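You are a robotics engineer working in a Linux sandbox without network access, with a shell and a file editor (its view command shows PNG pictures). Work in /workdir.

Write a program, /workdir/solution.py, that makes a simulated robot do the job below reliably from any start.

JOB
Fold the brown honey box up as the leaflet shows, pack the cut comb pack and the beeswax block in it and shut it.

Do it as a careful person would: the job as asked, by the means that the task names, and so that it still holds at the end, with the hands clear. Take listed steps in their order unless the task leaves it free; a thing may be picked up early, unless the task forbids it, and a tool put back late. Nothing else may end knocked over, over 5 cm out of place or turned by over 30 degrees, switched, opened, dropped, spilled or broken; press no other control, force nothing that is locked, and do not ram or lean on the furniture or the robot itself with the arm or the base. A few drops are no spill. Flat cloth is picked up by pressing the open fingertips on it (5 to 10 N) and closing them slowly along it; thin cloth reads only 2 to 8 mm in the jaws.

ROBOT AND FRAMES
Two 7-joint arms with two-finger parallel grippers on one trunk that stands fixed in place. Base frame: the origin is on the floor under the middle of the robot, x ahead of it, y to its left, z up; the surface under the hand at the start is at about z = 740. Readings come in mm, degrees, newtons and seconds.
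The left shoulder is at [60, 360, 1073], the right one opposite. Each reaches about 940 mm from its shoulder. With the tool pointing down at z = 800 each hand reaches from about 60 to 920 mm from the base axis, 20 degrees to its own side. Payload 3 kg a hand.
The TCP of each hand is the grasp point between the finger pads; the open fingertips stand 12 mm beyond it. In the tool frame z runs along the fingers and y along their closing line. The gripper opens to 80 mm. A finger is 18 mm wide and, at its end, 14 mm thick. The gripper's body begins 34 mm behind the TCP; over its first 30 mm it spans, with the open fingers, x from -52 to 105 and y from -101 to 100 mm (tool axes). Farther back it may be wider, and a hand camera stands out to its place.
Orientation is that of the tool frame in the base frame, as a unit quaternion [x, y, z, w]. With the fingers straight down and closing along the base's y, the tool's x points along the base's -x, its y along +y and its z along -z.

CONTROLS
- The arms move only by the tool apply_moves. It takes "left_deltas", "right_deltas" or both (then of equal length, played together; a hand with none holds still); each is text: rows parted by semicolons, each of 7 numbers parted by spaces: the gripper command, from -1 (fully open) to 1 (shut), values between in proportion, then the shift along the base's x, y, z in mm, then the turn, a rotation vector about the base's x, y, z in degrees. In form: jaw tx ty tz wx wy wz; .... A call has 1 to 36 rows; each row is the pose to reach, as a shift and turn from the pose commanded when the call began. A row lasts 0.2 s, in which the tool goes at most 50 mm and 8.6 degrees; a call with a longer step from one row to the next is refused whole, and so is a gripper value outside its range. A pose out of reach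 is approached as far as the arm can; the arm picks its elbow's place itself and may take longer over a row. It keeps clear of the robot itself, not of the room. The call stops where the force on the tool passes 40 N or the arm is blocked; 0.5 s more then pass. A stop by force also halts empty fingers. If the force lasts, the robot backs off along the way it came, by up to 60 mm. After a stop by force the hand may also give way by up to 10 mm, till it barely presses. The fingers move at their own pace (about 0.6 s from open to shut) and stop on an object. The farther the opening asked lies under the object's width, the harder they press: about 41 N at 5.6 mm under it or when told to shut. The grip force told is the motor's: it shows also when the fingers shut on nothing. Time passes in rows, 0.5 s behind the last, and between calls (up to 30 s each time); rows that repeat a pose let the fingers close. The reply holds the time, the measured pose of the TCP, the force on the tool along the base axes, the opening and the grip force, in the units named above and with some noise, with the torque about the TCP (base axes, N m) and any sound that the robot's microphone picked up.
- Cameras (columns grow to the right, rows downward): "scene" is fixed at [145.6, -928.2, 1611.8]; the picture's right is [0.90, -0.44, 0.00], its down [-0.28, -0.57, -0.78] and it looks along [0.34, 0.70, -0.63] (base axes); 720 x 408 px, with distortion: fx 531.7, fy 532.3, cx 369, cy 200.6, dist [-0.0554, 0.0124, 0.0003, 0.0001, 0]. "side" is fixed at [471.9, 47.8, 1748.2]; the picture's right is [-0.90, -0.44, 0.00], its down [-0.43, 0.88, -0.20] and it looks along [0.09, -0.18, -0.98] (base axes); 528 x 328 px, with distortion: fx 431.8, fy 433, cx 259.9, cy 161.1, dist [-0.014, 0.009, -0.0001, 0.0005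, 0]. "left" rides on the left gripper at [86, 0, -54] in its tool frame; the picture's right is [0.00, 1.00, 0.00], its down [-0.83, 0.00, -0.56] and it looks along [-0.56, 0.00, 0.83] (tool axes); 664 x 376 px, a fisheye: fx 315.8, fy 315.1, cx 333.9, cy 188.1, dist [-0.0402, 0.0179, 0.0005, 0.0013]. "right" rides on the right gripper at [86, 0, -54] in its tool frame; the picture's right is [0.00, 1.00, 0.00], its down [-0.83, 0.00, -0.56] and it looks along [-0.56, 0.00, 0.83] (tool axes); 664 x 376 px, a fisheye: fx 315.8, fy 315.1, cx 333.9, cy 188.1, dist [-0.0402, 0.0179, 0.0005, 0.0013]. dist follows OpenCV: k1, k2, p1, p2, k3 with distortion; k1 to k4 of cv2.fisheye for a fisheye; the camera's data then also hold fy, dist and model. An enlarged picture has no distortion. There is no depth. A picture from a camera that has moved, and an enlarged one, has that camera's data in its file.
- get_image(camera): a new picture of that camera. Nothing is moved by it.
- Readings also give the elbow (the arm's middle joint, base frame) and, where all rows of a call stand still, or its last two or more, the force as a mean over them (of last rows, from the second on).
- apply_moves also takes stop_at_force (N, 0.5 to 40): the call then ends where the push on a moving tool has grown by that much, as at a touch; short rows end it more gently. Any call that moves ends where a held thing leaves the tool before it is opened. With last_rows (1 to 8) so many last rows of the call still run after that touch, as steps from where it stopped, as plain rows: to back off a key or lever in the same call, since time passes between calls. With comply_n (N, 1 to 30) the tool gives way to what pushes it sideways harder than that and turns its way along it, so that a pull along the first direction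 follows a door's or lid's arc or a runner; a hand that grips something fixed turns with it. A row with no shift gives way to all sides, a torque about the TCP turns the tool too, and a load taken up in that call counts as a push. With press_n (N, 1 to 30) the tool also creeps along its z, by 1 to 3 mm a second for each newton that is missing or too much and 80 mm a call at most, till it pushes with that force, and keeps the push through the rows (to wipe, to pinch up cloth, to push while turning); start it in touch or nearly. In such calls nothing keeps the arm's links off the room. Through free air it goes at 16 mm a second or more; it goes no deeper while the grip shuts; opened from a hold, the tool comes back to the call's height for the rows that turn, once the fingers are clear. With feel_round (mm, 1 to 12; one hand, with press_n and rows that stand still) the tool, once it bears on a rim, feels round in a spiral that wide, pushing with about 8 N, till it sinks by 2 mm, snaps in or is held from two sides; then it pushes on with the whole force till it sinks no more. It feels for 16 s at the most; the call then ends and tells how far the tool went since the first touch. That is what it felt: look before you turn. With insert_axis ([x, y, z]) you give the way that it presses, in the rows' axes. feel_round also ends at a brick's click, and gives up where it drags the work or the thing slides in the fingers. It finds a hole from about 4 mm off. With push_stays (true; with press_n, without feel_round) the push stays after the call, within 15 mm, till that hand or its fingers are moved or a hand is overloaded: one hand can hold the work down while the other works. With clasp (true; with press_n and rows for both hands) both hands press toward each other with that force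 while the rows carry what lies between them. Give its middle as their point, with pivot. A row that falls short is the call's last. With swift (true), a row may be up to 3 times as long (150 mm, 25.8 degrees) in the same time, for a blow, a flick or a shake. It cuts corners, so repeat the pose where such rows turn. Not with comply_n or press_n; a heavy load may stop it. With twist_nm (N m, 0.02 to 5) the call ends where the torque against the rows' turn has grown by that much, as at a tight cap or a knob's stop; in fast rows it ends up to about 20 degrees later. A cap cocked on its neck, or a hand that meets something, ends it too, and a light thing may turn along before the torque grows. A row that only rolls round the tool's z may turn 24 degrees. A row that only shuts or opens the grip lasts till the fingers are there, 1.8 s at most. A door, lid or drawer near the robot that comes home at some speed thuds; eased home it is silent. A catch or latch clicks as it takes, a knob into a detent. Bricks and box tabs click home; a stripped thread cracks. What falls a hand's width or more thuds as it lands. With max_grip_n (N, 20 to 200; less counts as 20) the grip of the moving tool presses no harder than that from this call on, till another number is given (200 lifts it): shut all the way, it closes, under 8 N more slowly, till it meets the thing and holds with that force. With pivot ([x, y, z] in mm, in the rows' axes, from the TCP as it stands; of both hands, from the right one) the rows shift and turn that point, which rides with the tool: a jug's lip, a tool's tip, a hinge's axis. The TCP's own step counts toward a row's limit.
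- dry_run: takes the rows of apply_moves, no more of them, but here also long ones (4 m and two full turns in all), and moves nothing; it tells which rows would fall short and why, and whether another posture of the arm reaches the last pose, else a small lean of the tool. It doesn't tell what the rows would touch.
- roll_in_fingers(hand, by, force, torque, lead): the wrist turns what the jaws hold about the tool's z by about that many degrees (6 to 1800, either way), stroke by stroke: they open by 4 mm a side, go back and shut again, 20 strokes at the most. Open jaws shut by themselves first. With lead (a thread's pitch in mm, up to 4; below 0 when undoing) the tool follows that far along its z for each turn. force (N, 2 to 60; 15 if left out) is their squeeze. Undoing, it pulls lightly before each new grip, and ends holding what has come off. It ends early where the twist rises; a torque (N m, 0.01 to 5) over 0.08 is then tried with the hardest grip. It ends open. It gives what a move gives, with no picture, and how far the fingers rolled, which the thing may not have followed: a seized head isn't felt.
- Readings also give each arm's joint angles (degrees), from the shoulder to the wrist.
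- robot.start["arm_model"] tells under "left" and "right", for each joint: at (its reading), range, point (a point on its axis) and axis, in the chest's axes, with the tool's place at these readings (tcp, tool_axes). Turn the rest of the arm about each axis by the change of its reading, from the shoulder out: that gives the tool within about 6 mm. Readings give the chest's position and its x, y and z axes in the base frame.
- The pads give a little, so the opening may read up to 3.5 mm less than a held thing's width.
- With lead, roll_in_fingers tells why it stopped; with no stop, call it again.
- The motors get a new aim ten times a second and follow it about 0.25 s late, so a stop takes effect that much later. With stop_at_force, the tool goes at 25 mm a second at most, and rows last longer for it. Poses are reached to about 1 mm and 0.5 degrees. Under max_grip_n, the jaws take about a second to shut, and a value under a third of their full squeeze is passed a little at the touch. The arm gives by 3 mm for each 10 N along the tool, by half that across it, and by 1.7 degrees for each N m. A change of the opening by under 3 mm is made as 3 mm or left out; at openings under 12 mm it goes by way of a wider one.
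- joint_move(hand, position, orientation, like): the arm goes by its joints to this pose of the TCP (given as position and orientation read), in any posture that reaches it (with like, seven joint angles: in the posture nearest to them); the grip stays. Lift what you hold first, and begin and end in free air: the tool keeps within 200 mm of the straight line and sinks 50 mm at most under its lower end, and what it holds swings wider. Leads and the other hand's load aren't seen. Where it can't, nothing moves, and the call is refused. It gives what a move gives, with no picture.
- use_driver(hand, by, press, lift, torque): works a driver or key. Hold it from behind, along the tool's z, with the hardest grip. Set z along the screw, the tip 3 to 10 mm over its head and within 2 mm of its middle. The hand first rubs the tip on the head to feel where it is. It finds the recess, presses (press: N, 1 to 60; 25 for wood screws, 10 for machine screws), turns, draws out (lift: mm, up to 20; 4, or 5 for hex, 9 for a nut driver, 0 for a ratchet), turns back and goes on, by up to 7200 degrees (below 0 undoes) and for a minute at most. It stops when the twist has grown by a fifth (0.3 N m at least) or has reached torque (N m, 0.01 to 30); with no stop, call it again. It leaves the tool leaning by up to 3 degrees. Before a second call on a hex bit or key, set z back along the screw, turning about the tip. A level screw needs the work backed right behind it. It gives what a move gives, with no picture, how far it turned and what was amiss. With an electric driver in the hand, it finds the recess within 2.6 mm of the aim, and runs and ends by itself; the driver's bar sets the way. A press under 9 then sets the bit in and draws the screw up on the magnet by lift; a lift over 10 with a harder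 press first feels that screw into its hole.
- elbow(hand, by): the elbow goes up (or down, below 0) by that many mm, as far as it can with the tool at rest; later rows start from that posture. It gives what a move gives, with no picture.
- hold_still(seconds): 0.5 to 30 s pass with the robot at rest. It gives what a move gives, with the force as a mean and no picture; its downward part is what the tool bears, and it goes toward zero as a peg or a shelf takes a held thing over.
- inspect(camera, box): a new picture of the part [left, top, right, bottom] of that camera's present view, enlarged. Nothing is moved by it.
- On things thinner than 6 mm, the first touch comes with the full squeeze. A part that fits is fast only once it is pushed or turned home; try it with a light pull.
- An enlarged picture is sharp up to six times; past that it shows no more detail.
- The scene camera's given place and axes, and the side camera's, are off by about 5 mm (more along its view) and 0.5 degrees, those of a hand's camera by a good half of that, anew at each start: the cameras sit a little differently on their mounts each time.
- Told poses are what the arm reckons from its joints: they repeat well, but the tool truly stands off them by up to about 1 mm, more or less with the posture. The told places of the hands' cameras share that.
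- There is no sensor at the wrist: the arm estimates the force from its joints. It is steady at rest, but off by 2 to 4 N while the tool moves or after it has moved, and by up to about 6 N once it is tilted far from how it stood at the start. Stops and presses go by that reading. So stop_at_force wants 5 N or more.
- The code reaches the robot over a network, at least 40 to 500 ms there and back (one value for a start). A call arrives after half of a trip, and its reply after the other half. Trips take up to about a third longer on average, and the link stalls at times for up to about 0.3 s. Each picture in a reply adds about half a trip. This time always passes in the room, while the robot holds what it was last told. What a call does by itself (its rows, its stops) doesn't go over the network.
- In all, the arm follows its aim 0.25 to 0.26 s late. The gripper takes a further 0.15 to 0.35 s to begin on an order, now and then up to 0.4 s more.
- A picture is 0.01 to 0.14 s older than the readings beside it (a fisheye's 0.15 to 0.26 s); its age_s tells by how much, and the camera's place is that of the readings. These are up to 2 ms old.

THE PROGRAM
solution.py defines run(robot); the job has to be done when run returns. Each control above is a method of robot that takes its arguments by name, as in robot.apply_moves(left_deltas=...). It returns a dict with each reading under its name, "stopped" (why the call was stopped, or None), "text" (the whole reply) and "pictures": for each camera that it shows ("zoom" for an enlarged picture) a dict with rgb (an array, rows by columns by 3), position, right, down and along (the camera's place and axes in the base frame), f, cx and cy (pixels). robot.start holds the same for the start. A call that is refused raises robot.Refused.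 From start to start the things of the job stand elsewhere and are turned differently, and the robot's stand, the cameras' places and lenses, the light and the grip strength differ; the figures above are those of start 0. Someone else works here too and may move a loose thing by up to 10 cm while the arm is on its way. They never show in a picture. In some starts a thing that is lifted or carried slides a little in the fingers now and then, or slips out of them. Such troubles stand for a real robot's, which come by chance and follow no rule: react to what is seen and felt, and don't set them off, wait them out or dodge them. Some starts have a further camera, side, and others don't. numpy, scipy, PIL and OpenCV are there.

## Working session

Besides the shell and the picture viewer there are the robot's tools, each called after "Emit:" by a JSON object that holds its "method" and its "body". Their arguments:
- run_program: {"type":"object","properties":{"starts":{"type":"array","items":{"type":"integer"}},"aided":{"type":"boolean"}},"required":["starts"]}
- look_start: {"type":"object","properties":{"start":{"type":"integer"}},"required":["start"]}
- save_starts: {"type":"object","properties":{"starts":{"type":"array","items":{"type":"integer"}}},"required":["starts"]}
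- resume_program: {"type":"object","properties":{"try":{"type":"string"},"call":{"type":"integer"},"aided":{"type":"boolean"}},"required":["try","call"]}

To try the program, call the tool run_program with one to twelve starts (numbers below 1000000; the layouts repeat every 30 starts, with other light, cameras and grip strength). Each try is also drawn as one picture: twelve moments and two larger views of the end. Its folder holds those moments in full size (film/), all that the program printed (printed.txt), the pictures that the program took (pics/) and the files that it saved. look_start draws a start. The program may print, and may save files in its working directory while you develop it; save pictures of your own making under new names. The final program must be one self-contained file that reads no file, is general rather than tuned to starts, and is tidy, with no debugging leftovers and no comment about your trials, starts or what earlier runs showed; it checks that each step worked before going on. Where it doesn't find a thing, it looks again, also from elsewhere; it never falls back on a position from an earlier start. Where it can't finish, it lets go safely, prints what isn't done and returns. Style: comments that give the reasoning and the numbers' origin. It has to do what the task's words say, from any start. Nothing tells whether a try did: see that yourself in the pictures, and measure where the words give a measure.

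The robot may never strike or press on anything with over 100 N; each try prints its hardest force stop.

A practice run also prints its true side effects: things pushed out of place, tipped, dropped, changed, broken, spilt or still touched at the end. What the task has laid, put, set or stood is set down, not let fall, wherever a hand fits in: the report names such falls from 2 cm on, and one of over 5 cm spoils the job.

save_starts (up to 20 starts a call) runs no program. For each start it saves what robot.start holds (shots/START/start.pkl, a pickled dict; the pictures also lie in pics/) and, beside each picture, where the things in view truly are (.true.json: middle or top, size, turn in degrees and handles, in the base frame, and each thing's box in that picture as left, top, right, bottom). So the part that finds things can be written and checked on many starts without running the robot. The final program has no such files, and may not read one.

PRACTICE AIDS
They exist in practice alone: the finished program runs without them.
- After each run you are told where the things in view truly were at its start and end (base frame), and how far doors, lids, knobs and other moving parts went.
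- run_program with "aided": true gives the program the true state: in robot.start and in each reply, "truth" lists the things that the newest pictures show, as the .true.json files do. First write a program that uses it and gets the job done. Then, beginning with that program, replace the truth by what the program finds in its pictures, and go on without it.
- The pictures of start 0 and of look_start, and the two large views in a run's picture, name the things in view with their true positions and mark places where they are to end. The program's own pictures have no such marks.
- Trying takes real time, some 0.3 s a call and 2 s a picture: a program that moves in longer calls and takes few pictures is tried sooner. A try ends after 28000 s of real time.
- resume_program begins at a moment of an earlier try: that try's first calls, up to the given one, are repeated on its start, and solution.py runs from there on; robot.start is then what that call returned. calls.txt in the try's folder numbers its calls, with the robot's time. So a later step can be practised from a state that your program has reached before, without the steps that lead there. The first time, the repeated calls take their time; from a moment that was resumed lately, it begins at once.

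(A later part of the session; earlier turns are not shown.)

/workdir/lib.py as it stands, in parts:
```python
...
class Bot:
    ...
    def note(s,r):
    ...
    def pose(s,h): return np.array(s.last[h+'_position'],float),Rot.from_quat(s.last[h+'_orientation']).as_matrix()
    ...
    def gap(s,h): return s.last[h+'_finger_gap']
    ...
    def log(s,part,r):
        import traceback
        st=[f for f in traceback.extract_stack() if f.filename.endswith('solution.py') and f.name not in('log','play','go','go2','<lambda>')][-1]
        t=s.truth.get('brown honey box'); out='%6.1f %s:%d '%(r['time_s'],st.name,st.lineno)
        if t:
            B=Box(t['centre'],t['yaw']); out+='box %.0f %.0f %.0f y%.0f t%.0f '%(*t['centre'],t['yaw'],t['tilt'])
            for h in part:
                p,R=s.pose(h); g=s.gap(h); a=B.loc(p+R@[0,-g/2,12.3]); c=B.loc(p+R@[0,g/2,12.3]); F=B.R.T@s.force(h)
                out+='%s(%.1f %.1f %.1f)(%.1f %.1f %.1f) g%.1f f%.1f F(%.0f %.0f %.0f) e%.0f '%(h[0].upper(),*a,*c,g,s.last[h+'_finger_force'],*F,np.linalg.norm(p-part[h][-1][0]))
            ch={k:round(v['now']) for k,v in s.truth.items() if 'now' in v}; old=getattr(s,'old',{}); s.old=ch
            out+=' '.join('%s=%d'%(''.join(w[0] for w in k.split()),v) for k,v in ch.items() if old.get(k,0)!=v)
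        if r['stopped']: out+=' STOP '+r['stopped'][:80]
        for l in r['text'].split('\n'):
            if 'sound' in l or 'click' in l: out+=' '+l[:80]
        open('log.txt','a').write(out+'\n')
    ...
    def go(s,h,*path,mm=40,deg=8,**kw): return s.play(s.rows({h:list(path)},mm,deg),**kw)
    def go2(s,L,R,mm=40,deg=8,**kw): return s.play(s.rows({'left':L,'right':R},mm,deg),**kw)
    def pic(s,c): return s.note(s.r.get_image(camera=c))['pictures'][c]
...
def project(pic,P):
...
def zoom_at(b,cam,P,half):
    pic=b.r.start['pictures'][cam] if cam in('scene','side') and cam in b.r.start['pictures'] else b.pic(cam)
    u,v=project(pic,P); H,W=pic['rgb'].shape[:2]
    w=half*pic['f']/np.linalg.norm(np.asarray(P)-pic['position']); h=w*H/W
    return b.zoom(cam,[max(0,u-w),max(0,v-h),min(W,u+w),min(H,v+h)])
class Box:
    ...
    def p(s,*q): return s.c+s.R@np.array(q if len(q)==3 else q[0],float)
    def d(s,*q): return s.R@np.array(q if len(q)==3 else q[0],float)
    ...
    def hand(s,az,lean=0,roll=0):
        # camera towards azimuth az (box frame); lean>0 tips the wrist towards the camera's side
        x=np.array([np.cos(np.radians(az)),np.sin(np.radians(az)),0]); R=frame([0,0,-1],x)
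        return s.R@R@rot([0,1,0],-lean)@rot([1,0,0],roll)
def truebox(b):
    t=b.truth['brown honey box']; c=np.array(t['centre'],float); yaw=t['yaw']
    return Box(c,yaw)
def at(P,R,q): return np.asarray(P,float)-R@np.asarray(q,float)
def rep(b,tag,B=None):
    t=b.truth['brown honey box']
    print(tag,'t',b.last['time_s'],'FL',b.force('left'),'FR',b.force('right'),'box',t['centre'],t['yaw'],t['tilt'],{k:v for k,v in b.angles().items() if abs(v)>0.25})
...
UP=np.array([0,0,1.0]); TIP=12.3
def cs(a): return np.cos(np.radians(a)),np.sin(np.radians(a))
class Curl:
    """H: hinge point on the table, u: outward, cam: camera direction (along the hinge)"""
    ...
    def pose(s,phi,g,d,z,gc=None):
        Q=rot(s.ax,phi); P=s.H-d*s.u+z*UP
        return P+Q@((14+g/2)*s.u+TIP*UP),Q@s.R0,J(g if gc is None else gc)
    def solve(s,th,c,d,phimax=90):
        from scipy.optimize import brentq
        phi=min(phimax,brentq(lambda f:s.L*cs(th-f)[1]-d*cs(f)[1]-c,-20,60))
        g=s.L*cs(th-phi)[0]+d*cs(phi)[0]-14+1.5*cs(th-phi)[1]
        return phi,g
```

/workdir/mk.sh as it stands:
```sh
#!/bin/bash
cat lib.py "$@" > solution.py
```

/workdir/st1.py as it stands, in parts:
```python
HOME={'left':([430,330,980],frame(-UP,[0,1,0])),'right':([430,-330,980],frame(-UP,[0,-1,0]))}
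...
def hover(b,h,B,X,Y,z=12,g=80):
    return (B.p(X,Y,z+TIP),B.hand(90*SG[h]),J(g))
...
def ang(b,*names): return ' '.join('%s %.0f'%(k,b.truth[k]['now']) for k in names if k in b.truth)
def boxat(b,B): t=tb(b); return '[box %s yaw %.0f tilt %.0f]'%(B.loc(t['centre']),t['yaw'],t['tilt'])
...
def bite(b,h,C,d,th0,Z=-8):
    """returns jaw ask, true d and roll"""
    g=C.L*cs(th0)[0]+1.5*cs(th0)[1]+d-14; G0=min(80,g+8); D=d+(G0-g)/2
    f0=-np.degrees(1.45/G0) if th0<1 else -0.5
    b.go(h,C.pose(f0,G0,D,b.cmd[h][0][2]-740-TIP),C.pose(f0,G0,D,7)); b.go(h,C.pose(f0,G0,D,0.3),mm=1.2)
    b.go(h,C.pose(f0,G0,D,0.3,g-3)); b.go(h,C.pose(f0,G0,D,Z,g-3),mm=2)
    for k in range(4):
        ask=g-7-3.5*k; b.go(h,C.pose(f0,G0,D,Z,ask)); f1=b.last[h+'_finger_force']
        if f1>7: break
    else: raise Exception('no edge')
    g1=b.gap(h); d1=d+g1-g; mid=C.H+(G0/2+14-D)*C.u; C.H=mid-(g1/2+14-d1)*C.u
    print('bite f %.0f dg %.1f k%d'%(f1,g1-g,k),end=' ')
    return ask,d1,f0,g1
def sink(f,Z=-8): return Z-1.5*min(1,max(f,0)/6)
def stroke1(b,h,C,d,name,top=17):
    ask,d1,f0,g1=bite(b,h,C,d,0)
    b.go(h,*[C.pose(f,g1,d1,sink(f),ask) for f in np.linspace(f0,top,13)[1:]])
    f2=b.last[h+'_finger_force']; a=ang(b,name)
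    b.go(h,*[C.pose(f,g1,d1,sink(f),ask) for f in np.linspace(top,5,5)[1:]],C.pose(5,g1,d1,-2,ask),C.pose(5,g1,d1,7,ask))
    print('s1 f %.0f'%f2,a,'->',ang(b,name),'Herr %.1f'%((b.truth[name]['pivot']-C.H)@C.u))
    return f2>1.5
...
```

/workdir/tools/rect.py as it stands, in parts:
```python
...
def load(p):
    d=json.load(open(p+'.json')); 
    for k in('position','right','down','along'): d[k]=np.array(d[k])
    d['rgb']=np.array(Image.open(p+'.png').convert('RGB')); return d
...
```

```bash
cd /workdir && cat runs/029_start5/log.txt | cut -c1-200
```

```text
 359.3 run:304 box 468 -44 742 y0 t0 L(-39.9 170.5 79.1)(40.1 170.5 79.3) g80.0 f0.0 F(-0 -0 0) e1 R(-22.9 -286.2 228.5)(-53.1 -286.6 228.5) g30.2 f0.1 F(-1 2 -2) e1 wt=82 iw=97 fw=89 lfe=90 rlw=2 lbe
 360.5 longstroke:283 box 468 -44 742 y0 t0 L(34.2 172.8 70.0)(114.2 172.8 69.8) g80.0 f0.1 F(1 -0 1) e1 
 361.8 bite:158 box 468 -44 742 y0 t0 L(30.6 171.9 6.8)(110.5 171.9 5.2) g80.0 f0.0 F(-1 -0 2) e0 
 363.6 bite:158 box 468 -44 742 y0 t0 L(30.8 172.0 3.0)(110.8 172.0 1.0) g80.0 f0.0 F(-1 0 8) e3 rlw=1
 364.8 bite:159 box 467 -45 742 y0 t0 L(37.2 172.8 3.0)(107.3 172.6 1.6) g70.1 f0.4 F(0 0 9) e3 rlw=2
 366.5 bite:159 box 467 -45 742 y0 t0 L(37.2 172.7 2.7)(107.5 172.7 0.7) g70.4 f0.9 F(-4 3 28) e11 
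 367.5 bite:161 box 468 -45 742 y0 t0 L(36.8 172.6 2.7)(105.9 172.4 0.7) g69.2 f6.2 F(-4 3 28) e11 
 373.1 bite:161 box 468 -45 742 y0 t0 L(38.0 172.6 2.7)(105.7 172.4 0.7) g67.7 f11.6 F(-3 2 27) e11 rlw=1
 375.6 longstroke:293 box 468 -45 742 y0 t0 L(38.1 172.3 3.2)(104.1 172.2 11.2) g66.5 f8.5 F(2 2 22) e10 rlw=19
 377.8 longstroke:293 box 468 -45 742 y0 t0 L(37.9 172.4 5.2)(98.2 172.3 22.7) g62.8 f8.7 F(4 1 23) e10 rlw=41
 380.1 longstroke:293 box 468 -45 742 y0 t0 L(37.8 172.0 7.5)(89.0 172.2 30.9) g56.3 f3.1 F(5 -0 21) e8 rlw=61
 382.9 longstroke:293 box 468 -45 742 y0 t0 L(37.3 172.0 8.3)(80.0 172.3 30.8) g48.3 f0.1 F(6 1 22) e8 rlw=81
 385.6 longstroke:293 box 468 -45 742 y0 t0 L(37.4 171.9 8.0)(69.3 172.2 24.7) g36.0 f0.1 F(2 -2 22) e7 rlw=104
 387.9 longstroke:293 box 468 -45 742 y0 t0 L(37.5 171.8 7.8)(59.7 171.9 19.4) g25.0 f0.0 F(3 -1 19) e7 rlw=125
 390.4 longstroke:293 box 468 -45 742 y0 t0 L(38.0 172.0 7.1)(53.6 172.1 14.3) g17.2 f0.0 F(2 0 20) e7 rlw=147
 397.9 longstroke:297 box 460 -50 742 y6 t0 L(63.2 172.9 30.0)(79.2 171.3 37.5) g17.7 f0.1 F(-1 -2 0) e1 rlw=86
 399.7 longstroke:297 box 460 -50 742 y6 t0 L(41.5 174.7 82.1)(120.6 166.4 81.9) g79.6 f0.1 F(0 -0 1) e0 
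 401.2 longstroke:283 box 460 -50 742 y6 t0 L(-113.9 172.2 69.4)(-34.3 172.0 69.6) g79.6 f0.1 F(0 -0 1) e1 
 402.5 bite:158 box 460 -50 742 y6 t0 L(-111.0 172.1 4.3)(-31.4 172.3 5.7) g79.6 f0.0 F(0 -1 2) e1 
 404.3 bite:158 box 461 -50 742 y6 t0 L(-110.4 171.7 0.7)(-30.9 172.2 2.9) g79.5 f0.0 F(-0 1 9) e3 
 405.6 bite:159 box 462 -50 742 y6 t0 L(-107.3 171.7 0.9)(-35.3 172.1 2.9) g72.0 f4.1 F(1 1 8) e3 
 407.2 bite:159 box 462 -50 742 y6 t0 L(-107.4 171.6 0.4)(-35.4 172.0 2.6) g72.0 f3.4 F(-4 6 33) e11 
 412.8 bite:161 box 462 -50 742 y6 t0 L(-107.3 171.6 0.4)(-35.4 172.0 2.6) g71.9 f12.8 F(-4 5 33) e11 
 415.1 longstroke:293 box 462 -50 742 y6 t0 L(-106.0 171.7 10.1)(-35.7 172.1 3.0) g70.6 f9.7 F(-7 4 24) e9 llw=16
 417.9 longstroke:293 box 462 -50 742 y6 t0 L(-101.1 171.5 20.4)(-36.1 171.6 4.1) g67.0 f11.3 F(-7 3 27) e8 llw=35
 420.2 longstroke:293 box 462 -50 742 y6 t0 L(-91.1 171.7 30.3)(-35.5 171.8 7.0) g60.3 f7.0 F(-7 1 26) e8 llw=58
 422.4 longstroke:293 box 462 -50 742 y6 t0 L(-83.1 171.5 34.0)(-35.4 171.5 8.3) g54.2 f6.5 F(-8 1 31) e9 llw=74
 439.1 longstroke:293 box 466 -53 742 y4 t0 L(-84.9 171.4 32.9)(-47.5 172.6 11.4) g43.2 f0.2 F(-0 -1 -1) e12 llw=45 STOP stopped in row 5 (left hand): the force on the tool passed its limit at 44 N (t
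 441.5 longstroke:293 box 465 -52 742 y4 t0 L(-70.5 171.6 20.0)(-45.7 172.4 7.3) g27.9 f0.0 F(-5 -1 20) e7 
 443.5 longstroke:293 box 465 -52 742 y4 t0 L(-64.0 171.8 14.9)(-46.0 172.3 6.9) g19.7 f0.1 F(-5 -0 20) e7 
 451.0 longstroke:297 box 466 -51 742 y4 t0 L(-66.0 172.4 39.3)(-45.4 173.0 29.9) g22.6 f0.1 F(0 -1 -1) e1 llw=44
 452.6 longstroke:297 box 466 -51 742 y4 t0 L(-106.1 171.0 83.3)(-26.1 173.5 83.7) g80.0 f0.1 F(1 -1 1) e1 
 455.5 run:307 box 466 -51 742 y4 t0 L(-0.0 150.3 118.1)(-0.1 230.3 118.1) g80.0 f0.1 F(-1 -1 -1) e0 
 456.5 longstroke:283 box 466 -51 742 y4 t0 L(-0.2 179.5 70.1)(0.2 259.5 69.9) g80.0 f0.0 F(-0 -0 1) e0 
 457.9 bite:158 box 466 -51 742 y4 t0 L(0.1 176.4 7.1)(0.6 256.4 6.1) g80.0 f0.0 F(0 -0 1) e1 
 459.8 bite:158 box 466 -51 742 y4 t0 L(-0.5 176.6 2.9)(0.2 256.4 1.5) g79.8 f0.1 F(-1 1 6) e3 
 461.0 bite:159 box 466 -52 742 y4 t0 L(-0.1 181.6 2.8)(0.0 252.3 1.4) g70.7 f4.2 F(-1 1 6) e3 lf=1
 462.7 bite:159 box 466 -52 742 y4 t0 L(0.2 181.4 2.5)(0.3 252.1 0.3) g70.7 f3.9 F(-7 5 28) e10 lf=0
 468.3 bite:161 box 466 -52 742 y4 t0 L(0.3 181.4 2.5)(0.4 251.9 0.3) g70.5 f12.9 F(-7 5 29) e10 
 470.6 longstroke:293 box 466 -53 742 y4 t0 L(0.7 182.2 3.0)(1.1 251.1 10.3) g69.3 f10.7 F(-5 7 22) e10 lf=16
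 473.3 longstroke:293 box 466 -53 741 y4 t0 L(1.1 183.4 4.9)(1.3 245.8 21.5) g64.6 f7.4 F(-2 8 24) e9 lf=37
 475.5 longstroke:293 box 466 -53 741 y4 t0 L(1.0 182.9 6.9)(1.2 236.9 29.8) g58.7 f4.2 F(-2 7 21) e8 lf=57 rbe=81
 477.8 longstroke:293 box 466 -53 742 y4 t0 L(1.3 182.4 7.8)(1.4 224.6 29.8) g47.6 f0.1 F(0 3 18) e7 lf=30
 480.0 longstroke:293 box 466 -53 741 y4 t0 L(1.3 182.8 7.5)(1.5 219.0 26.5) g40.9 f0.0 F(-1 6 21) e8 rlw=85
 482.2 longstroke:293 box 466 -52 741 y4 t0 L(1.3 181.9 7.2)(1.3 207.7 19.9) g28.8 f0.1 F(-2 7 20) e8 
 485.2 longstroke:293 box 466 -52 742 y4 t0 L(1.5 182.2 7.3)(1.5 198.1 14.5) g17.5 f0.1 F(-1 4 16) e7 
 487.4 longstroke:293 box 466 -52 742 y4 t0 L(1.3 182.6 5.1)(1.3 193.8 8.3) g11.7 f0.0 F(0 4 19) e7 
 489.8 longstroke:293 box 466 -53 741 y4 t0 L(1.7 183.6 3.7)(1.8 197.6 6.1) g14.2 f0.1 F(-3 5 21) e9 
 497.3 longstroke:297 box 465 -52 742 y4 t0 L(0.8 183.3 26.4)(0.9 193.8 28.2) g10.7 f0.1 F(-0 -0 -0) e1 
 499.0 longstroke:297 box 465 -52 742 y4 t0 L(0.8 161.6 76.4)(1.1 241.6 76.8) g80.0 f0.0 F(0 -0 0) e1 
 502.1 run:308 box 465 -52 742 y4 t0 L(-48.8 386.9 228.0)(31.0 381.1 228.4) g80.0 f0.1 F(0 -1 -0) e1 
```

```bash
cd /workdir && cat > st3.py <<'EOF'
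def longstroke(b,h,C,d,th0,th1,name,phi=30,hold=4,fine=True,back=80):
    ask,d1,f0,g1=bite(b,h,C,d,th0); c0=C.L*cs(th0)[1]-1
    def fg(t):
        c,s_=cs(t)
        if t<=90+phi: return C.solve(t,c0,d1,phi) if t<100 else (phi,C.L*cs(t-phi)[0]+d1*cs(phi)[0]-14+1.5*cs(t-phi)[1])
        r=d1*cs(phi)[1]; x,z=d1+r*c+1.5*s_,r*s_-1.5*c-0.5; return np.degrees(np.arctan2(z,x)),np.hypot(x,z)-14
    W=[]
    for t in np.linspace(th0,th1,int((th1-th0)/3)+2)[1:]:
        f,g=fg(t); k=np.interp(t,[40,90],[5.5,1.5])
        W.append(C.pose(f,g,d1,sink(f)+np.interp(t,[30,60],[0,2.5]),min(ask,g-k)))
    if fine:
        for i in range(0,len(W),9): b.go(h,*W[i:i+9])
    else: b.go(h,*W)
    f2=b.last[h+'_finger_force']; a=ang(b,name); g2=b.gap(h)
    b.note(b.r.hold_still(seconds=hold))
    W=[]
    for t in np.linspace(th1,back,12)[1:]:
        f,g=fg(max(t,90+phi)); g=fg(t)[1]; W.append(C.pose(f,g,d1,-5))
    b.go(h,*W); p,R=b.cmd[h]; b.go(h,(p+12*UP,R),mm=3); b.go(h,(p+45*UP+12*C.u,R,-1),(p+80*UP+15*C.u,C.R0))
    print('ls f %.1f'%f2,a,'->',ang(b,name))
def wingC(B,sx): return Curl(B.p(sx*72,172,0),B.d(sx,0,0),B.d(0,1,0),35)
def flapC(B): return Curl(B.p(0,217.5,0),B.d(0,1,0),B.d(-1,0,0),34)
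def wname(sx): return ('right' if sx>0 else 'left')+' lid wing'
def fold(b,C,name,th1,hold,back):
    b.go('left',C.pose(0,70,28,70))
    for k in range(3):
        if stroke1(b,'left',C,28,name,top=19): break
    longstroke(b,'left',C,52,9,th1,name,hold=hold,back=back)
EOF
cat > exp/e17.py <<'EOF'
def run(robot):
    b=Bot(robot); b.pic('side'); B=truebox(b)
    b.go2([hover(b,'left',B,0,170,80)],[HOME['right']]); b.pic('side')
    for sx in (1,-1):
        B=truebox(b); fold(b,wingC(B,sx),wname(sx),135,4,75); print(boxat(b,B))
    B=truebox(b); b.go('left',(B.p(0,190,130),B.hand(180))); fold(b,flapC(B),'lid flap',172,8,95); print(boxat(b,B))
    b.go('left',HOME['left']); b.pic('side'); zoom_at(b,'scene',B.p(0,80,20),200)
EOF
./mk.sh st1.py st2.py st3.py exp/e17.py
```

```text
(no output)
```

Emit:
{"method": "resume_program", "body": {"try": "028_start5", "call": 162, "aided": true}}

```text
start 5: the program ran to its end; ended at 550 s after 91 calls; force stops 2, the hardest at 40 N; side effects: none; picture: runs/030_start5/film.png
truly, at the start (base frame, mm): brown honey box middle [481.0, -61.0, 741.0], turned -90.0 degrees; cut comb pack middle [527.0, 220.0, 750.0], turned -14.0 degrees; brown honey box inside top [483.0, -61.0, 743.0], turned -90.0 degrees; beeswax block middle [529.0, -324.0, 748.0], turned 92.0 degrees; brown honey box left lid wing middle [645.0, 28.0, 741.0], turned to 0.0 degrees (shut 90.0, open 0.0); brown honey box left back ear middle [563.0, 38.0, 741.0], turned to 0.0 degrees (shut 90.0, open 0.0); brown honey box left side middle [481.0, 37.0, 741.0], turned to 0.0 degrees (shut 90.0, open 0.0); brown honey box right back ear middle [565.0, -158.0, 741.0], turned to 0.0 degrees (shut 90.0, open 0.0); brown honey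 box lid middle [643.0, -60.0, 741.0], turned to -0.0 degrees (shut 90.0, open 0.0); brown honey box back wall middle [565.0, -60.0, 741.0], turned to -0.0 degrees (shut 90.0, open 0.0); brown honey box right side middle [482.0, -159.0, 741.0], turned to 0.0 degrees (shut 90.0, open 0.0); brown honey box lid flap middle [716.0, -59.0, 741.0], turned to 0.0 degrees (shut 90.0, open 0.0); brown honey box right lid wing middle [646.0, -148.0, 741.0], turned to 0.0 degrees (shut 90.0, open 0.0); leaflet middle [885.0, -42.0, 873.0], turned -87.0 degrees; brown honey box left front ear middle [395.0, 36.0, 741.0], turned to -0.0 degrees (shut 90.0, open 0.0); brown honey box right front ear middle [397.0, -160.0, 741.0], turned to -0.0 degrees (shut 90.0, open 0.0)
truly, at the end (base frame, mm): brown honey box middle [466.0, -44.0, 742.0], turned 1.0 degrees; cut comb pack middle [420.0, 449.0, 750.0], turned -90.0 degrees; brown honey box inside top [466.0, -42.0, 743.0], turned 1.0 degrees; beeswax block middle [420.0, -449.0, 748.0], turned 90.0 degrees; brown honey box lid flap middle [462.0, 191.0, 743.0], turned to 5.8 degrees (shut 90.0, open 0.0); brown honey box wall top middle [468.0, -102.0, 785.0], turned to 81.4 degrees (shut 90.0, open 0.0); brown honey box left lid wing middle [389.0, 119.0, 757.0], turned to 82.3 degrees (shut 90.0, open 0.0); brown honey box front wall middle [468.0, -106.0, 763.0], turned to 89.4 degrees (shut 90.0, open 0.0); brown honey box inner wall middle [468.0, -98.0, 764.0], turned to 97.5 degrees (shut 90.0, open 0.0); brown honey box lid middle [463.0, 118.0, 741.0], turned to 0.0 degrees (shut 90.0, open 0.0); brown honey box right lid wing middle [550.0, 122.0, 747.0], turned to 22.0 degrees (shut 90.0, open 0.0); brown honey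 box left side middle [389.0, -45.0, 763.0], turned to 88.6 degrees (shut 90.0, open 0.0); brown honey box back wall middle [465.0, 40.0, 742.0], turned to -0.0 degrees (shut 90.0, open 0.0); brown honey box right side middle [543.0, -42.0, 763.0], turned to 88.6 degrees (shut 90.0, open 0.0); brown honey box left back ear middle [412.0, 17.0, 763.0], turned to 80.9 degrees (shut 90.0, open 0.0); brown honey box right back ear middle [518.0, 19.0, 763.0], turned to 81.4 degrees (shut 90.0, open 0.0)
truly, parts that move: brown honey box left lid wing turns from 90 (shut) to 0 (open) degrees: 0 at the start, 0 to 142.3 on the way, 82.3 at the end; brown honey box left back ear turns from 90 (shut) to 0 (open) degrees: 0 at the start, 0 to 81.2 on the way, 80.9 at the end; brown honey box left side turns from 90 (shut) to 0 (open) degrees: 0 at the start, 0 to 88.8 on the way, 88.6 at the end; brown honey box right back ear turns from 90 (shut) to 0 (open) degrees: 0 at the start, 0 to 81.6 on the way, 81.4 at the end; brown honey box lid turns from 90 (shut) to 0 (open) degrees: -0 at the start, -0.3 to 0.2 on the way, 0 at the end; brown honey box back wall turns from 90 (shut) to 0 (open) degrees: -0 at the start, -0.2 to -0 on the way, -0 at the end; brown honey box right side turns from 90 (shut) to 0 (open) degrees: 0 at the start, 0 to 88.8 on the way, 88.6 at the end; brown honey box lid flap turns from 90 (shut) to 0 (open) degrees: 0 at the start, 0 to 31.2 on the way, 5.8 at the end
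bite f 7 dg -3.8 k0 s1 f 0 right lid wing 1 -> right lid wing 1 Herr 0.9
bite f 9 dg -3.4 k0 s1 f 0 right lid wing 0 -> right lid wing 0 Herr 1.6
bite f 7 dg -3.5 k0 s1 f 0 right lid wing 1 -> right lid wing 1 Herr 1.4
bite f 10 dg -5.1 k1   STOP row 9 (left hand): 
  STOP row 2 (left hand): 
ls f 0.0 right lid wing 22 -> right lid wing 22
[box [-5. -5.  2.] yaw 2 tilt 0]
bite f 13 dg -1.5 k0 s1 f 8 left lid wing 31 -> left lid wing 12 Herr -4.8
bite f 8 dg -3.2 k0 ls f 0.1 left lid wing 142 -> left lid wing 82
[box [ 5.  -1.2  2. ] yaw 1 tilt 0]
bite f 14 dg -0.9 k0 s1 f 8 lid flap 31 -> lid flap 12 Herr -4.0
bite f 8 dg -2.8 k0 ls f 0.2 lid flap 6 -> lid flap 6
[box [-1.9  6.   2. ] yaw 1 tilt 0]
```

```bash
cd /workdir && grep longstroke runs/030_start5/log.txt | cut -c1-200 | sed 's/longstroke//'
```

```text
 413.5 :293 box 463 -48 742 y1 t0 L(40.6 174.2 3.7)(103.7 173.1 15.7) g64.3 f12.1 F(4 2 22) e10 rlw=27
 416.1 :293 box 459 -49 742 y2 t0 L(41.1 173.6 7.4)(102.4 172.3 31.3) g65.8 f0.2 F(1 -4 12) e10 lf=1 rlw=22 STOP stopped in row 9 (left hand): the force on the tool passed its limit at 40 N 
 417.1 :293 box 461 -47 742 y2 t0 L(40.9 174.0 6.8)(85.7 173.0 23.9) g47.9 f0.0 F(-1 -1 11) e5  STOP stopped in row 2 (left hand): the force on the tool passed its limit at 40 N (th
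 420.2 :293 box 464 -48 742 y2 t0 L(43.4 173.6 7.6)(67.5 172.7 21.7) g27.9 f0.1 F(-1 1 23) e7 
 422.3 :293 box 464 -48 742 y2 t0 L(43.9 173.5 7.2)(62.3 172.8 17.4) g21.1 f0.0 F(3 3 25) e8 
 429.8 :300 box 464 -49 742 y2 t0 L(42.7 174.1 8.0)(86.3 172.7 33.1) g50.3 f0.1 F(-1 1 20) e6 
 431.2 :300 box 463 -49 742 y2 t0 L(42.6 174.5 12.2)(87.9 173.1 38.8) g52.5 f0.1 F(-0 -0 1) e3 
 433.1 :300 box 463 -49 742 y2 t0 L(34.3 175.2 92.4)(114.3 172.3 93.0) g80.0 f0.0 F(-0 -1 -1) e2 
 461.1 :293 box 468 -50 742 y1 t0 L(-103.0 169.7 13.6)(-39.0 170.7 3.3) g64.8 f6.3 F(-6 3 27) e9 llw=34
 463.5 :293 box 468 -50 742 y1 t0 L(-92.2 169.4 25.2)(-38.5 170.3 5.7) g57.1 f2.1 F(-6 2 24) e8 llw=62
 465.9 :293 box 468 -50 742 y1 t0 L(-77.3 170.1 29.1)(-38.0 170.6 7.6) g44.8 f0.1 F(-2 1 24) e8 llw=92
 468.4 :293 box 468 -50 742 y1 t0 L(-64.7 170.3 22.1)(-37.7 170.7 7.2) g30.8 f0.1 F(-5 2 24) e8 llw=116
 470.4 :293 box 468 -50 742 y1 t0 L(-55.7 170.3 16.2)(-38.1 170.5 7.0) g19.9 f0.1 F(-3 0 25) e8 llw=142
 477.9 :300 box 468 -50 742 y1 t0 L(-83.4 169.9 32.4)(-37.7 170.6 7.8) g51.9 f0.0 F(-1 -1 19) e6 llw=82
 479.3 :300 box 468 -50 742 y1 t0 L(-86.4 170.4 39.5)(-38.8 171.1 13.0) g54.5 f0.0 F(0 -1 -1) e2 
 480.9 :300 box 468 -50 742 y1 t0 L(-110.6 169.8 92.4)(-30.7 171.3 93.6) g80.0 f0.1 F(0 -0 1) e3 
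 516.1 :293 box 467 -43 742 y1 t0 L(4.0 172.5 3.1)(4.5 232.8 13.6) g61.2 f0.1 F(-6 4 26) e9 lf=6
 518.6 :293 box 467 -43 742 y1 t0 L(4.2 172.0 5.4)(4.2 224.0 25.0) g55.5 f0.0 F(-4 4 21) e7 
 521.0 :293 box 467 -42 741 y1 t0 L(4.4 170.7 7.7)(4.5 207.5 28.8) g42.4 f0.0 F(-2 5 23) e8 
 523.9 :293 box 467 -42 742 y1 t0 L(4.4 170.9 7.7)(4.4 194.5 21.4) g27.2 f0.0 F(-2 4 23) e8 iw=98
 526.4 :293 box 467 -42 742 y1 t0 L(4.2 171.5 6.8)(4.2 188.3 15.5) g18.9 f0.0 F(-4 6 25) e8 
 530.2 :293 box 467 -42 742 y1 t0 L(4.6 172.0 3.6)(4.6 184.1 6.4) g12.4 f0.1 F(-3 8 26) e8 
 531.5 :293 box 467 -42 742 y1 t0 L(4.7 172.1 3.6)(4.7 179.8 5.0) g7.8 f0.2 F(-2 2 23) e9 
 543.0 :300 box 467 -43 742 y1 t0 L(5.1 170.4 8.0)(5.1 206.6 28.6) g41.7 f0.1 F(-0 2 18) e7 wt=81
 544.4 :300 box 466 -44 742 y1 t0 L(4.3 172.2 12.7)(4.4 210.6 35.3) g44.5 f0.1 F(-0 0 0) e3 
 546.1 :300 box 466 -44 742 y1 t0 L(5.1 159.7 90.3)(5.1 239.7 90.9) g80.0 f0.2 F(0 -0 0) e3 
```

```bash
cd /workdir && grep -v longstroke runs/030_start5/log.txt | cut -c1-170 | sed -n '2,9p;24,32p;46,62p'
```

```text
 360.7 fold:306 box 468 -44 742 y0 t0 L(57.7 172.6 69.3)(127.7 172.6 69.3) g70.0 f0.1 F(-0 -1 1) e1 
 362.0 bite:158 box 468 -44 742 y0 t0 L(53.8 172.1 7.2)(110.8 172.1 5.6) g57.0 f0.0 F(-0 0 1) e1 
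 363.8 bite:158 box 468 -44 742 y0 t0 L(53.8 172.0 3.0)(111.2 172.0 1.0) g57.4 f1.1 F(-1 1 8) e3 rlw=1
 364.9 bite:159 box 467 -45 742 y0 t0 L(60.8 172.7 2.9)(107.3 172.7 1.5) g46.6 f0.3 F(0 1 10) e3 
 366.5 bite:159 box 467 -45 742 y0 t0 L(60.6 172.9 2.5)(108.3 172.8 0.7) g47.7 f3.4 F(-4 4 28) e11 
 368.3 bite:161 box 468 -45 742 y0 t0 L(60.4 172.7 2.5)(105.6 172.5 0.7) g45.2 f7.3 F(-5 4 28) e11 llw=1 rlw=2
 371.4 stroke1:170 box 468 -45 742 y0 t0 L(60.2 172.3 5.0)(99.1 172.2 17.8) g40.9 f0.1 F(-1 3 23) e9 rlw=1
 373.2 stroke1:172 box 468 -45 742 y0 t0 L(61.2 173.0 7.9)(103.3 173.2 11.4) g42.2 f0.0 F(0 -0 1) e1 
 398.6 bite:158 box 465 -47 742 y0 t0 L(27.9 174.8 6.2)(107.9 175.0 5.8) g80.0 f0.1 F(1 1 1) e1 
 400.4 bite:158 box 465 -47 742 y0 t0 L(28.1 175.1 3.0)(108.1 174.9 1.8) g80.0 f0.1 F(-0 1 9) e3 
 401.6 bite:159 box 462 -47 742 y1 t0 L(39.9 173.8 2.9)(109.9 172.3 2.1) g70.1 f0.6 F(-0 0 9) e3 
 403.3 bite:159 box 462 -47 742 y1 t0 L(39.8 173.7 2.4)(110.4 172.0 0.4) g70.7 f2.0 F(-3 4 26) e10 
 404.5 bite:161 box 463 -47 742 y1 t0 L(39.5 173.7 2.5)(107.5 172.3 0.5) g68.0 f5.1 F(-4 4 27) e10 
 410.1 bite:161 box 463 -48 742 y1 t0 L(39.6 174.7 2.5)(107.2 173.3 0.5) g67.7 f10.4 F(-3 3 26) e10 
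 434.9 fold:306 box 463 -49 742 y2 t0 L(-125.7 171.4 68.9)(-55.7 171.5 69.7) g70.0 f0.1 F(0 -1 1) e2 
 436.2 bite:158 box 463 -49 742 y2 t0 L(-108.6 171.2 4.3)(-51.6 171.1 5.9) g57.0 f0.0 F(1 -0 2) e3 
 438.0 bite:158 box 463 -49 742 y2 t0 L(-108.0 171.2 0.8)(-51.8 171.4 2.8) g56.3 f0.1 F(-3 1 12) e4 
 488.8 bite:158 box 468 -50 742 y1 t0 L(2.4 198.9 2.7)(2.7 254.4 1.3) g55.5 f0.1 F(-2 2 11) e4 
 489.8 bite:159 box 468 -52 742 y1 t0 L(3.3 204.6 2.9)(3.4 251.8 1.7) g47.2 f5.7 F(-2 2 12) e5 rbe=81
 491.4 bite:159 box 468 -52 742 y1 t0 L(3.1 204.6 2.4)(3.3 251.7 0.8) g47.2 f5.9 F(-7 4 34) e11 lf=0
 497.1 bite:161 box 468 -52 742 y1 t0 L(3.3 204.5 2.4)(3.5 251.6 0.8) g47.1 f14.0 F(-7 4 34) e11 
 500.1 stroke1:170 box 468 -53 742 y1 t0 L(3.9 205.3 4.8)(3.9 247.5 18.7) g44.5 f7.8 F(-5 6 28) e10 lf=31
 501.9 stroke1:172 box 467 -55 742 y1 t0 L(3.4 211.0 6.7)(3.6 251.9 10.8) g41.1 f0.0 F(0 -1 0) e3 lf=12
 503.5 bite:158 box 467 -41 742 y1 t0 L(3.3 165.5 6.1)(3.8 245.5 5.7) g80.0 f0.0 F(0 -1 1) e3 lf=5
 505.3 bite:158 box 467 -42 742 y1 t0 L(3.4 165.9 3.0)(3.7 245.9 3.0) g80.0 f0.1 F(-3 1 12) e4 lf=0
 506.4 bite:159 box 467 -43 742 y1 t0 L(3.8 172.3 3.0)(4.0 241.4 3.0) g69.1 f0.5 F(-2 1 12) e4 
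 508.0 bite:159 box 467 -43 741 y1 t0 L(3.8 172.3 2.7)(4.0 241.4 2.7) g69.1 f0.0 F(-8 4 33) e12 
 513.6 bite:161 box 467 -43 741 y1 t0 L(3.8 172.3 2.7)(4.2 241.3 2.7) g69.0 f8.4 F(-8 4 33) e12 
 549.1 run:316 box 466 -44 742 y1 t0 L(-67.2 374.3 226.2)(12.8 372.7 227.4) g80.0 f0.1 F(2 -1 1) e2 
```

```bash
cd /workdir
python3 - <<'EOF'
s=open('/workdir/lib.py').read()
s=s.replace("""yaw=t['yaw']
    return Box(c,yaw)""","""yaw=t['yaw']
    l=b.truth.get('lid'); w=b.truth.get('back wall')
    if l and w and 'lid' in b.fresh and abs(l['now'])<3 and abs(w['now'])<3:
        d=np.array(l['centre'])-c; y2=np.degrees(np.arctan2(-d[0],d[1])); yaw+=np.clip((y2-yaw+180)%360-180,-.5,.5)
    return Box(c,yaw)""")
s=s.replace("B=Box(t['centre'],t['yaw']); out+='box %.0f %.0f %.0f y%.0f t%.0f '%(*t['centre'],t['yaw'],t['tilt'])","B=truebox(s); out+='box %.0f %.0f %.0f y%.1f t%.0f '%(*t['centre'],B.yaw,t['tilt'])")
open('/workdir/lib.py','w').write(s)
s=open('/workdir/st1.py').read()
s=s.replace("b.go(h,C.pose(f0,G0,D,b.cmd[h][0][2]-740-TIP),C.pose(f0,G0,D,7)); b.go(h,C.pose(f0,G0,D,0.3),mm=1.2)",
"z=max(22,b.cmd[h][0][2]-740-TIP); b.go(h,(np.r_[b.cmd[h][0][:2],740+TIP+z],b.cmd[h][1]),C.pose(f0,G0,D,z)); b.go(h,C.pose(f0,G0,D,7)); b.go(h,C.pose(f0,G0,D,0.3),mm=1.2)")
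s=s.replace("if f1>7: break","if f1>10.5 or (f1>7 and k>0): break")
open('/workdir/st1.py','w').write(s)
s=open('/workdir/st3.py').read()
s=s.replace("""def fold(b,C,name,th1,hold,back):
    b.go('left',C.pose(0,70,28,70))
    for k in range(3):
        if stroke1(b,'left',C,28,name,top=19): break
    longstroke(b,'left',C,52,9,th1,name,hold=hold,back=back)""","""def fold(b,mk,name,th1,hold,back):
    b.go('left',mk(truebox(b)).pose(0,70,28,70))
    for k in range(3):
        if stroke1(b,'left',mk(truebox(b)),28,name,top=19): break
    longstroke(b,'left',mk(truebox(b)),50,b.truth[name]['now'],th1,name,hold=hold,back=back,fine=False)""")
open('/workdir/st3.py','w').write(s)
EOF
cat > exp/e17.py <<'EOF'
def run(robot):
    b=Bot(robot); b.pic('side'); B=truebox(b)
    b.go2([hover(b,'left',B,0,170,80)],[HOME['right']])
    for sx in (1,-1):
        fold(b,lambda B:wingC(B,sx),wname(sx),135,4,75); print(boxat(b,B))
    B=truebox(b); b.go('left',(B.p(0,190,130),B.hand(180))); fold(b,flapC,'lid flap',172,8,95); print(boxat(b,B))
    b.go('left',HOME['left']); b.pic('side')
EOF
./mk.sh st1.py st2.py st3.py exp/e17.py
```

```text
(no output)
```

Emit:
{"method": "resume_program", "body": {"try": "028_start5", "call": 162, "aided": true}}

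```text
start 5: the program ran to its end; ended at 544 s after 74 calls; force stops 2, the hardest at 40 N; side effects: none; picture: runs/031_start5/film.png
truly, at the start (base frame, mm): brown honey box middle [481.0, -61.0, 741.0], turned -90.0 degrees; cut comb pack middle [527.0, 220.0, 750.0], turned -14.0 degrees; brown honey box inside top [483.0, -61.0, 743.0], turned -90.0 degrees; beeswax block middle [529.0, -324.0, 748.0], turned 92.0 degrees; brown honey box left lid wing middle [645.0, 28.0, 741.0], turned to 0.0 degrees (shut 90.0, open 0.0); brown honey box left back ear middle [563.0, 38.0, 741.0], turned to 0.0 degrees (shut 90.0, open 0.0); brown honey box left side middle [481.0, 37.0, 741.0], turned to 0.0 degrees (shut 90.0, open 0.0); brown honey box right back ear middle [565.0, -158.0, 741.0], turned to 0.0 degrees (shut 90.0, open 0.0); brown honey box lid middle [643.0, -60.0, 741.0], turned to -0.0 degrees (shut 90.0, open 0.0); brown honey box back wall middle [565.0, -60.0, 741.0], turned to -0.0 degrees (shut 90.0, open 0.0); brown honey box right side middle [482.0, -159.0, 741.0], turned to 0.0 degrees (shut 90.0, open 0.0); brown honey box lid flap middle [716.0, -59.0, 741.0], turned to 0.0 degrees (shut 90.0, open 0.0); brown honey box right lid wing middle [646.0, -148.0, 741.0], turned to 0.0 degrees (shut 90.0, open 0.0); leaflet middle [885.0, -42.0, 873.0], turned -87.0 degrees; brown honey box left front ear middle [395.0, 36.0, 741.0], turned to -0.0 degrees (shut 90.0, open 0.0); brown honey box right front ear middle [397.0, -160.0, 741.0], turned to -0.0 degrees (shut 90.0, open 0.0)
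truly, at the end (base frame, mm): brown honey box middle [463.0, -53.0, 742.0], turned 3.0 degrees; cut comb pack middle [420.0, 449.0, 750.0], turned -90.0 degrees; brown honey box inside top [463.0, -51.0, 743.0], turned 3.0 degrees; beeswax block middle [420.0, -449.0, 748.0], turned 90.0 degrees; brown honey box lid flap middle [454.0, 160.0, 758.0], turned to 103.2 degrees (shut 90.0, open 0.0); brown honey box wall top middle [466.0, -112.0, 785.0], turned to 81.5 degrees (shut 90.0, open 0.0); brown honey box front wall middle [466.0, -115.0, 763.0], turned to 89.4 degrees (shut 90.0, open 0.0); brown honey box inner wall middle [466.0, -108.0, 764.0], turned to 97.5 degrees (shut 90.0, open 0.0); brown honey box left lid wing middle [382.0, 108.0, 757.0], turned to 81.6 degrees (shut 90.0, open 0.0); brown honey box lid middle [456.0, 108.0, 741.0], turned to 0.0 degrees (shut 90.0, open 0.0); brown honey box right lid wing middle [532.0, 114.0, 757.0], turned to 75.5 degrees (shut 90.0, open 0.0); brown honey box left side middle [387.0, -56.0, 763.0], turned to 88.6 degrees (shut 90.0, open 0.0); brown honey box right side middle [540.0, -50.0, 763.0], turned to 88.6 degrees (shut 90.0, open 0.0); brown honey box back wall middle [460.0, 30.0, 742.0], turned to -0.0 degrees (shut 90.0, open 0.0); brown honey box left back ear middle [408.0, 7.0, 763.0], turned to 80.8 degrees (shut 90.0, open 0.0); brown honey box right back ear middle [514.0, 11.0, 763.0], turned to 81.3 degrees (shut 90.0, open 0.0)
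truly, parts that move: brown honey box left lid wing turns from 90 (shut) to 0 (open) degrees: 0 at the start, 0 to 141 on the way, 81.6 at the end; brown honey box left back ear turns from 90 (shut) to 0 (open) degrees: 0 at the start, 0 to 81.2 on the way, 80.8 at the end; brown honey box left side turns from 90 (shut) to 0 (open) degrees: 0 at the start, 0 to 88.8 on the way, 88.6 at the end; brown honey box right back ear turns from 90 (shut) to 0 (open) degrees: 0 at the start, 0 to 81.6 on the way, 81.3 at the end; brown honey box lid turns from 90 (shut) to 0 (open) degrees: -0 at the start, -0 to 0.2 on the way, 0 at the end; brown honey box back wall turns from 90 (shut) to 0 (open) degrees: -0 at the start, -0.3 to -0 on the way, -0 at the end; brown honey box right side turns from 90 (shut) to 0 (open) degrees: 0 at the start, 0 to 88.8 on the way, 88.6 at the end; brown honey box lid flap turns from 90 (shut) to 0 (open) degrees: 0 at the start, 0 to 172 on the way, 103.2 at the end
  STOP row 1 (left hand): 
bite f 11 dg -12.8 k3 s1 f 7 right lid wing 26 -> right lid wing 9 Herr -2.6
  STOP row 1 (left hand): 
bite f 8 dg -13.7 k3 ls f 0.0 right lid wing 137 -> right lid wing 79
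[box [-9.  -3.1  2. ] yaw 3 tilt 0]
bite f 15 dg -0.2 k0 s1 f 8 left lid wing 30 -> left lid wing 11 Herr -2.8
bite f 11 dg -1.6 k0 ls f 0.1 left lid wing 141 -> left lid wing 82
[box [-5. -3.  2.] yaw 3 tilt 0]
bite f 11 dg -1.8 k0 s1 f 6 lid flap 31 -> lid flap 12 Herr -2.4
bite f 15 dg -0.1 k0 ls f 0.2 lid flap 172 -> lid flap 103
[box [-0.3 -6.   2. ] yaw 3 tilt 0]
```

```bash
cd /workdir && cut -c1-250 runs/031_start5/log.txt | sed -n '3,22p'; tail -2 runs/031_start5/calls.txt
```

```text
 362.0 bite:161 box 468 -44 742 y-0.4 t0 L(54.5 172.0 69.4)(111.4 171.9 68.2) g57.0 f0.0 F(1 -1 0) e0 
 363.1 bite:161 box 468 -44 742 y-0.4 t0 L(53.8 171.7 6.7)(110.8 171.6 5.3) g57.0 f0.1 F(1 -0 2) e0 
 364.9 bite:161 box 468 -44 742 y-0.4 t0 L(54.5 172.3 2.8)(111.9 172.2 1.2) g57.5 f0.8 F(-1 1 9) e3 rlw=1
 365.9 bite:162 box 468 -45 742 y-0.4 t0 L(60.1 172.6 2.8)(106.7 172.5 1.4) g46.6 f0.9 F(0 0 8) e3 rlw=2
 367.6 bite:162 box 468 -45 742 y-0.4 t0 L(60.1 172.6 2.5)(107.4 172.3 0.7) g47.4 f1.5 F(-3 3 26) e11 
 373.2 bite:164 box 469 -45 742 y0.0 t0 L(61.1 171.9 2.4)(107.2 171.5 0.6) g46.1 f8.3 F(-3 3 26) e11 
 374.3 bite:164 box 467 -46 741 y0.7 t0 L(71.1 171.7 3.0)(107.4 171.0 1.6) g36.3 f0.6 F(0 -1 2) e12 llw=1 rlw=1 STOP stopped in row 1 (left hand): the force on the tool passed its limit at 40 N (th
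 375.6 bite:164 box 466 -46 742 y0.7 t0 L(70.7 171.4 2.5)(107.2 170.8 1.3) g36.5 f3.5 F(-3 -0 26) e11 
 381.3 bite:164 box 466 -46 742 y0.7 t0 L(70.7 171.5 2.5)(106.9 170.7 1.3) g36.2 f10.9 F(-5 1 27) e11 
 384.3 stroke1:173 box 466 -46 742 y0.7 t0 L(70.4 171.6 5.4)(103.2 171.2 16.3) g34.6 f7.1 F(2 -1 23) e10 rlw=26
 386.1 stroke1:175 box 464 -46 742 y1.5 t0 L(76.9 172.1 8.2)(107.9 171.2 10.9) g31.2 f0.1 F(0 -0 1) e1 rlw=9
 387.7 bite:161 box 464 -46 742 y1.5 t0 L(32.5 172.8 21.0)(111.2 172.6 20.8) g78.7 f0.0 F(1 -1 0) e1 
 388.5 bite:161 box 464 -46 742 y1.5 t0 L(32.9 172.3 6.0)(111.6 172.1 5.8) g78.7 f0.0 F(0 0 1) e1 
 390.4 bite:161 box 464 -46 742 y1.5 t0 L(32.9 172.6 2.8)(111.7 172.3 2.0) g78.9 f0.4 F(-0 2 8) e3 
 391.4 bite:162 box 465 -47 742 y1.8 t0 L(37.6 172.9 2.7)(106.2 172.5 1.9) g68.6 f1.8 F(-1 0 8) e3 
 393.0 bite:162 box 465 -47 742 y1.8 t0 L(37.6 172.8 2.6)(106.4 172.4 0.8) g68.8 f1.3 F(-2 4 27) e10 
 398.6 bite:164 box 465 -47 742 y1.8 t0 L(38.0 172.6 2.5)(106.1 172.1 0.7) g68.2 f8.2 F(-2 3 25) e10 
 399.8 bite:164 box 461 -48 742 y2.1 t0 L(49.5 173.0 2.9)(107.9 172.5 1.1) g58.4 f0.5 F(-1 0 3) e11 lf=1 STOP stopped in row 1 (left hand): the force on the tool passed its limit at 40 N (th
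 401.1 bite:164 box 461 -48 742 y2.1 t0 L(48.7 172.8 2.6)(106.5 172.1 1.2) g57.8 f2.0 F(-2 3 28) e10 
 402.3 bite:164 box 461 -48 742 y2.1 t0 L(48.6 172.8 2.6)(105.7 172.1 1.2) g57.1 f7.8 F(-2 3 29) e10 rlw=10
235 543.3 s apply_moves
236 543.4 s get_image
```

```bash
cd /workdir && cat > tools/fing.py <<'EOF'
import sys,json,numpy as np,cv2,pickle
sys.path.insert(0,'/workdir')
from lib import *
s=pickle.load(open('shots/5/start.pkl','rb')); pic=s['pictures']['left']
p=np.array(s['left_position']); R=Rot.from_quat(s['left_orientation']).as_matrix()
k=8; ys=np.arange(-110,110,1/k*1.5); zs=np.arange(20,-50,-1/k*1.5)
Y,Z=np.meshgrid(ys,zs); P=p+np.stack([0*Y+9.5,Y,Z],-1)@R.T
uv=project(pic,P).astype(np.float32); im=cv2.remap(np.ascontiguousarray(pic['rgb']),uv[...,0],uv[...,1],cv2.INTER_CUBIC)
for y in (40,54,60,66): 
    x=int((y+110)*k/1.5); cv2.line(im,(x,0),(x,im.shape[0]),(255,255,0),1)
for z in (12,0,-10,-20,-34): 
    x=int((20-z)*k/1.5); cv2.line(im,(im.shape[1]//2,x),(im.shape[1],x),(255,0,0),1)
cv2.imwrite('view/a.png',im[...,::-1]); print(pic.keys(), s.keys())
EOF
python3 tools/fing.py
```

```text
dict_keys(['position', 'right', 'down', 'along', 'f', 'cx', 'cy', 'fy', 'dist', 'model', 'age_s', 'rgb']) dict_keys(['stopped', 'text', 'time_s', 'left_position', 'left_orientation', 'left_force', 'left_ft_torque', 'left_finger_gap', 'left_finger_force', 'left_joint angles', 'left_elbow', 'right_position', 'right_orientation', 'right_force', 'right_ft_torque', 'right_finger_gap', 'right_finger_force', 'right_joint angles', 'right_elbow', 'chest position', 'chest axes', 'pictures', 'arm_model'])
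```

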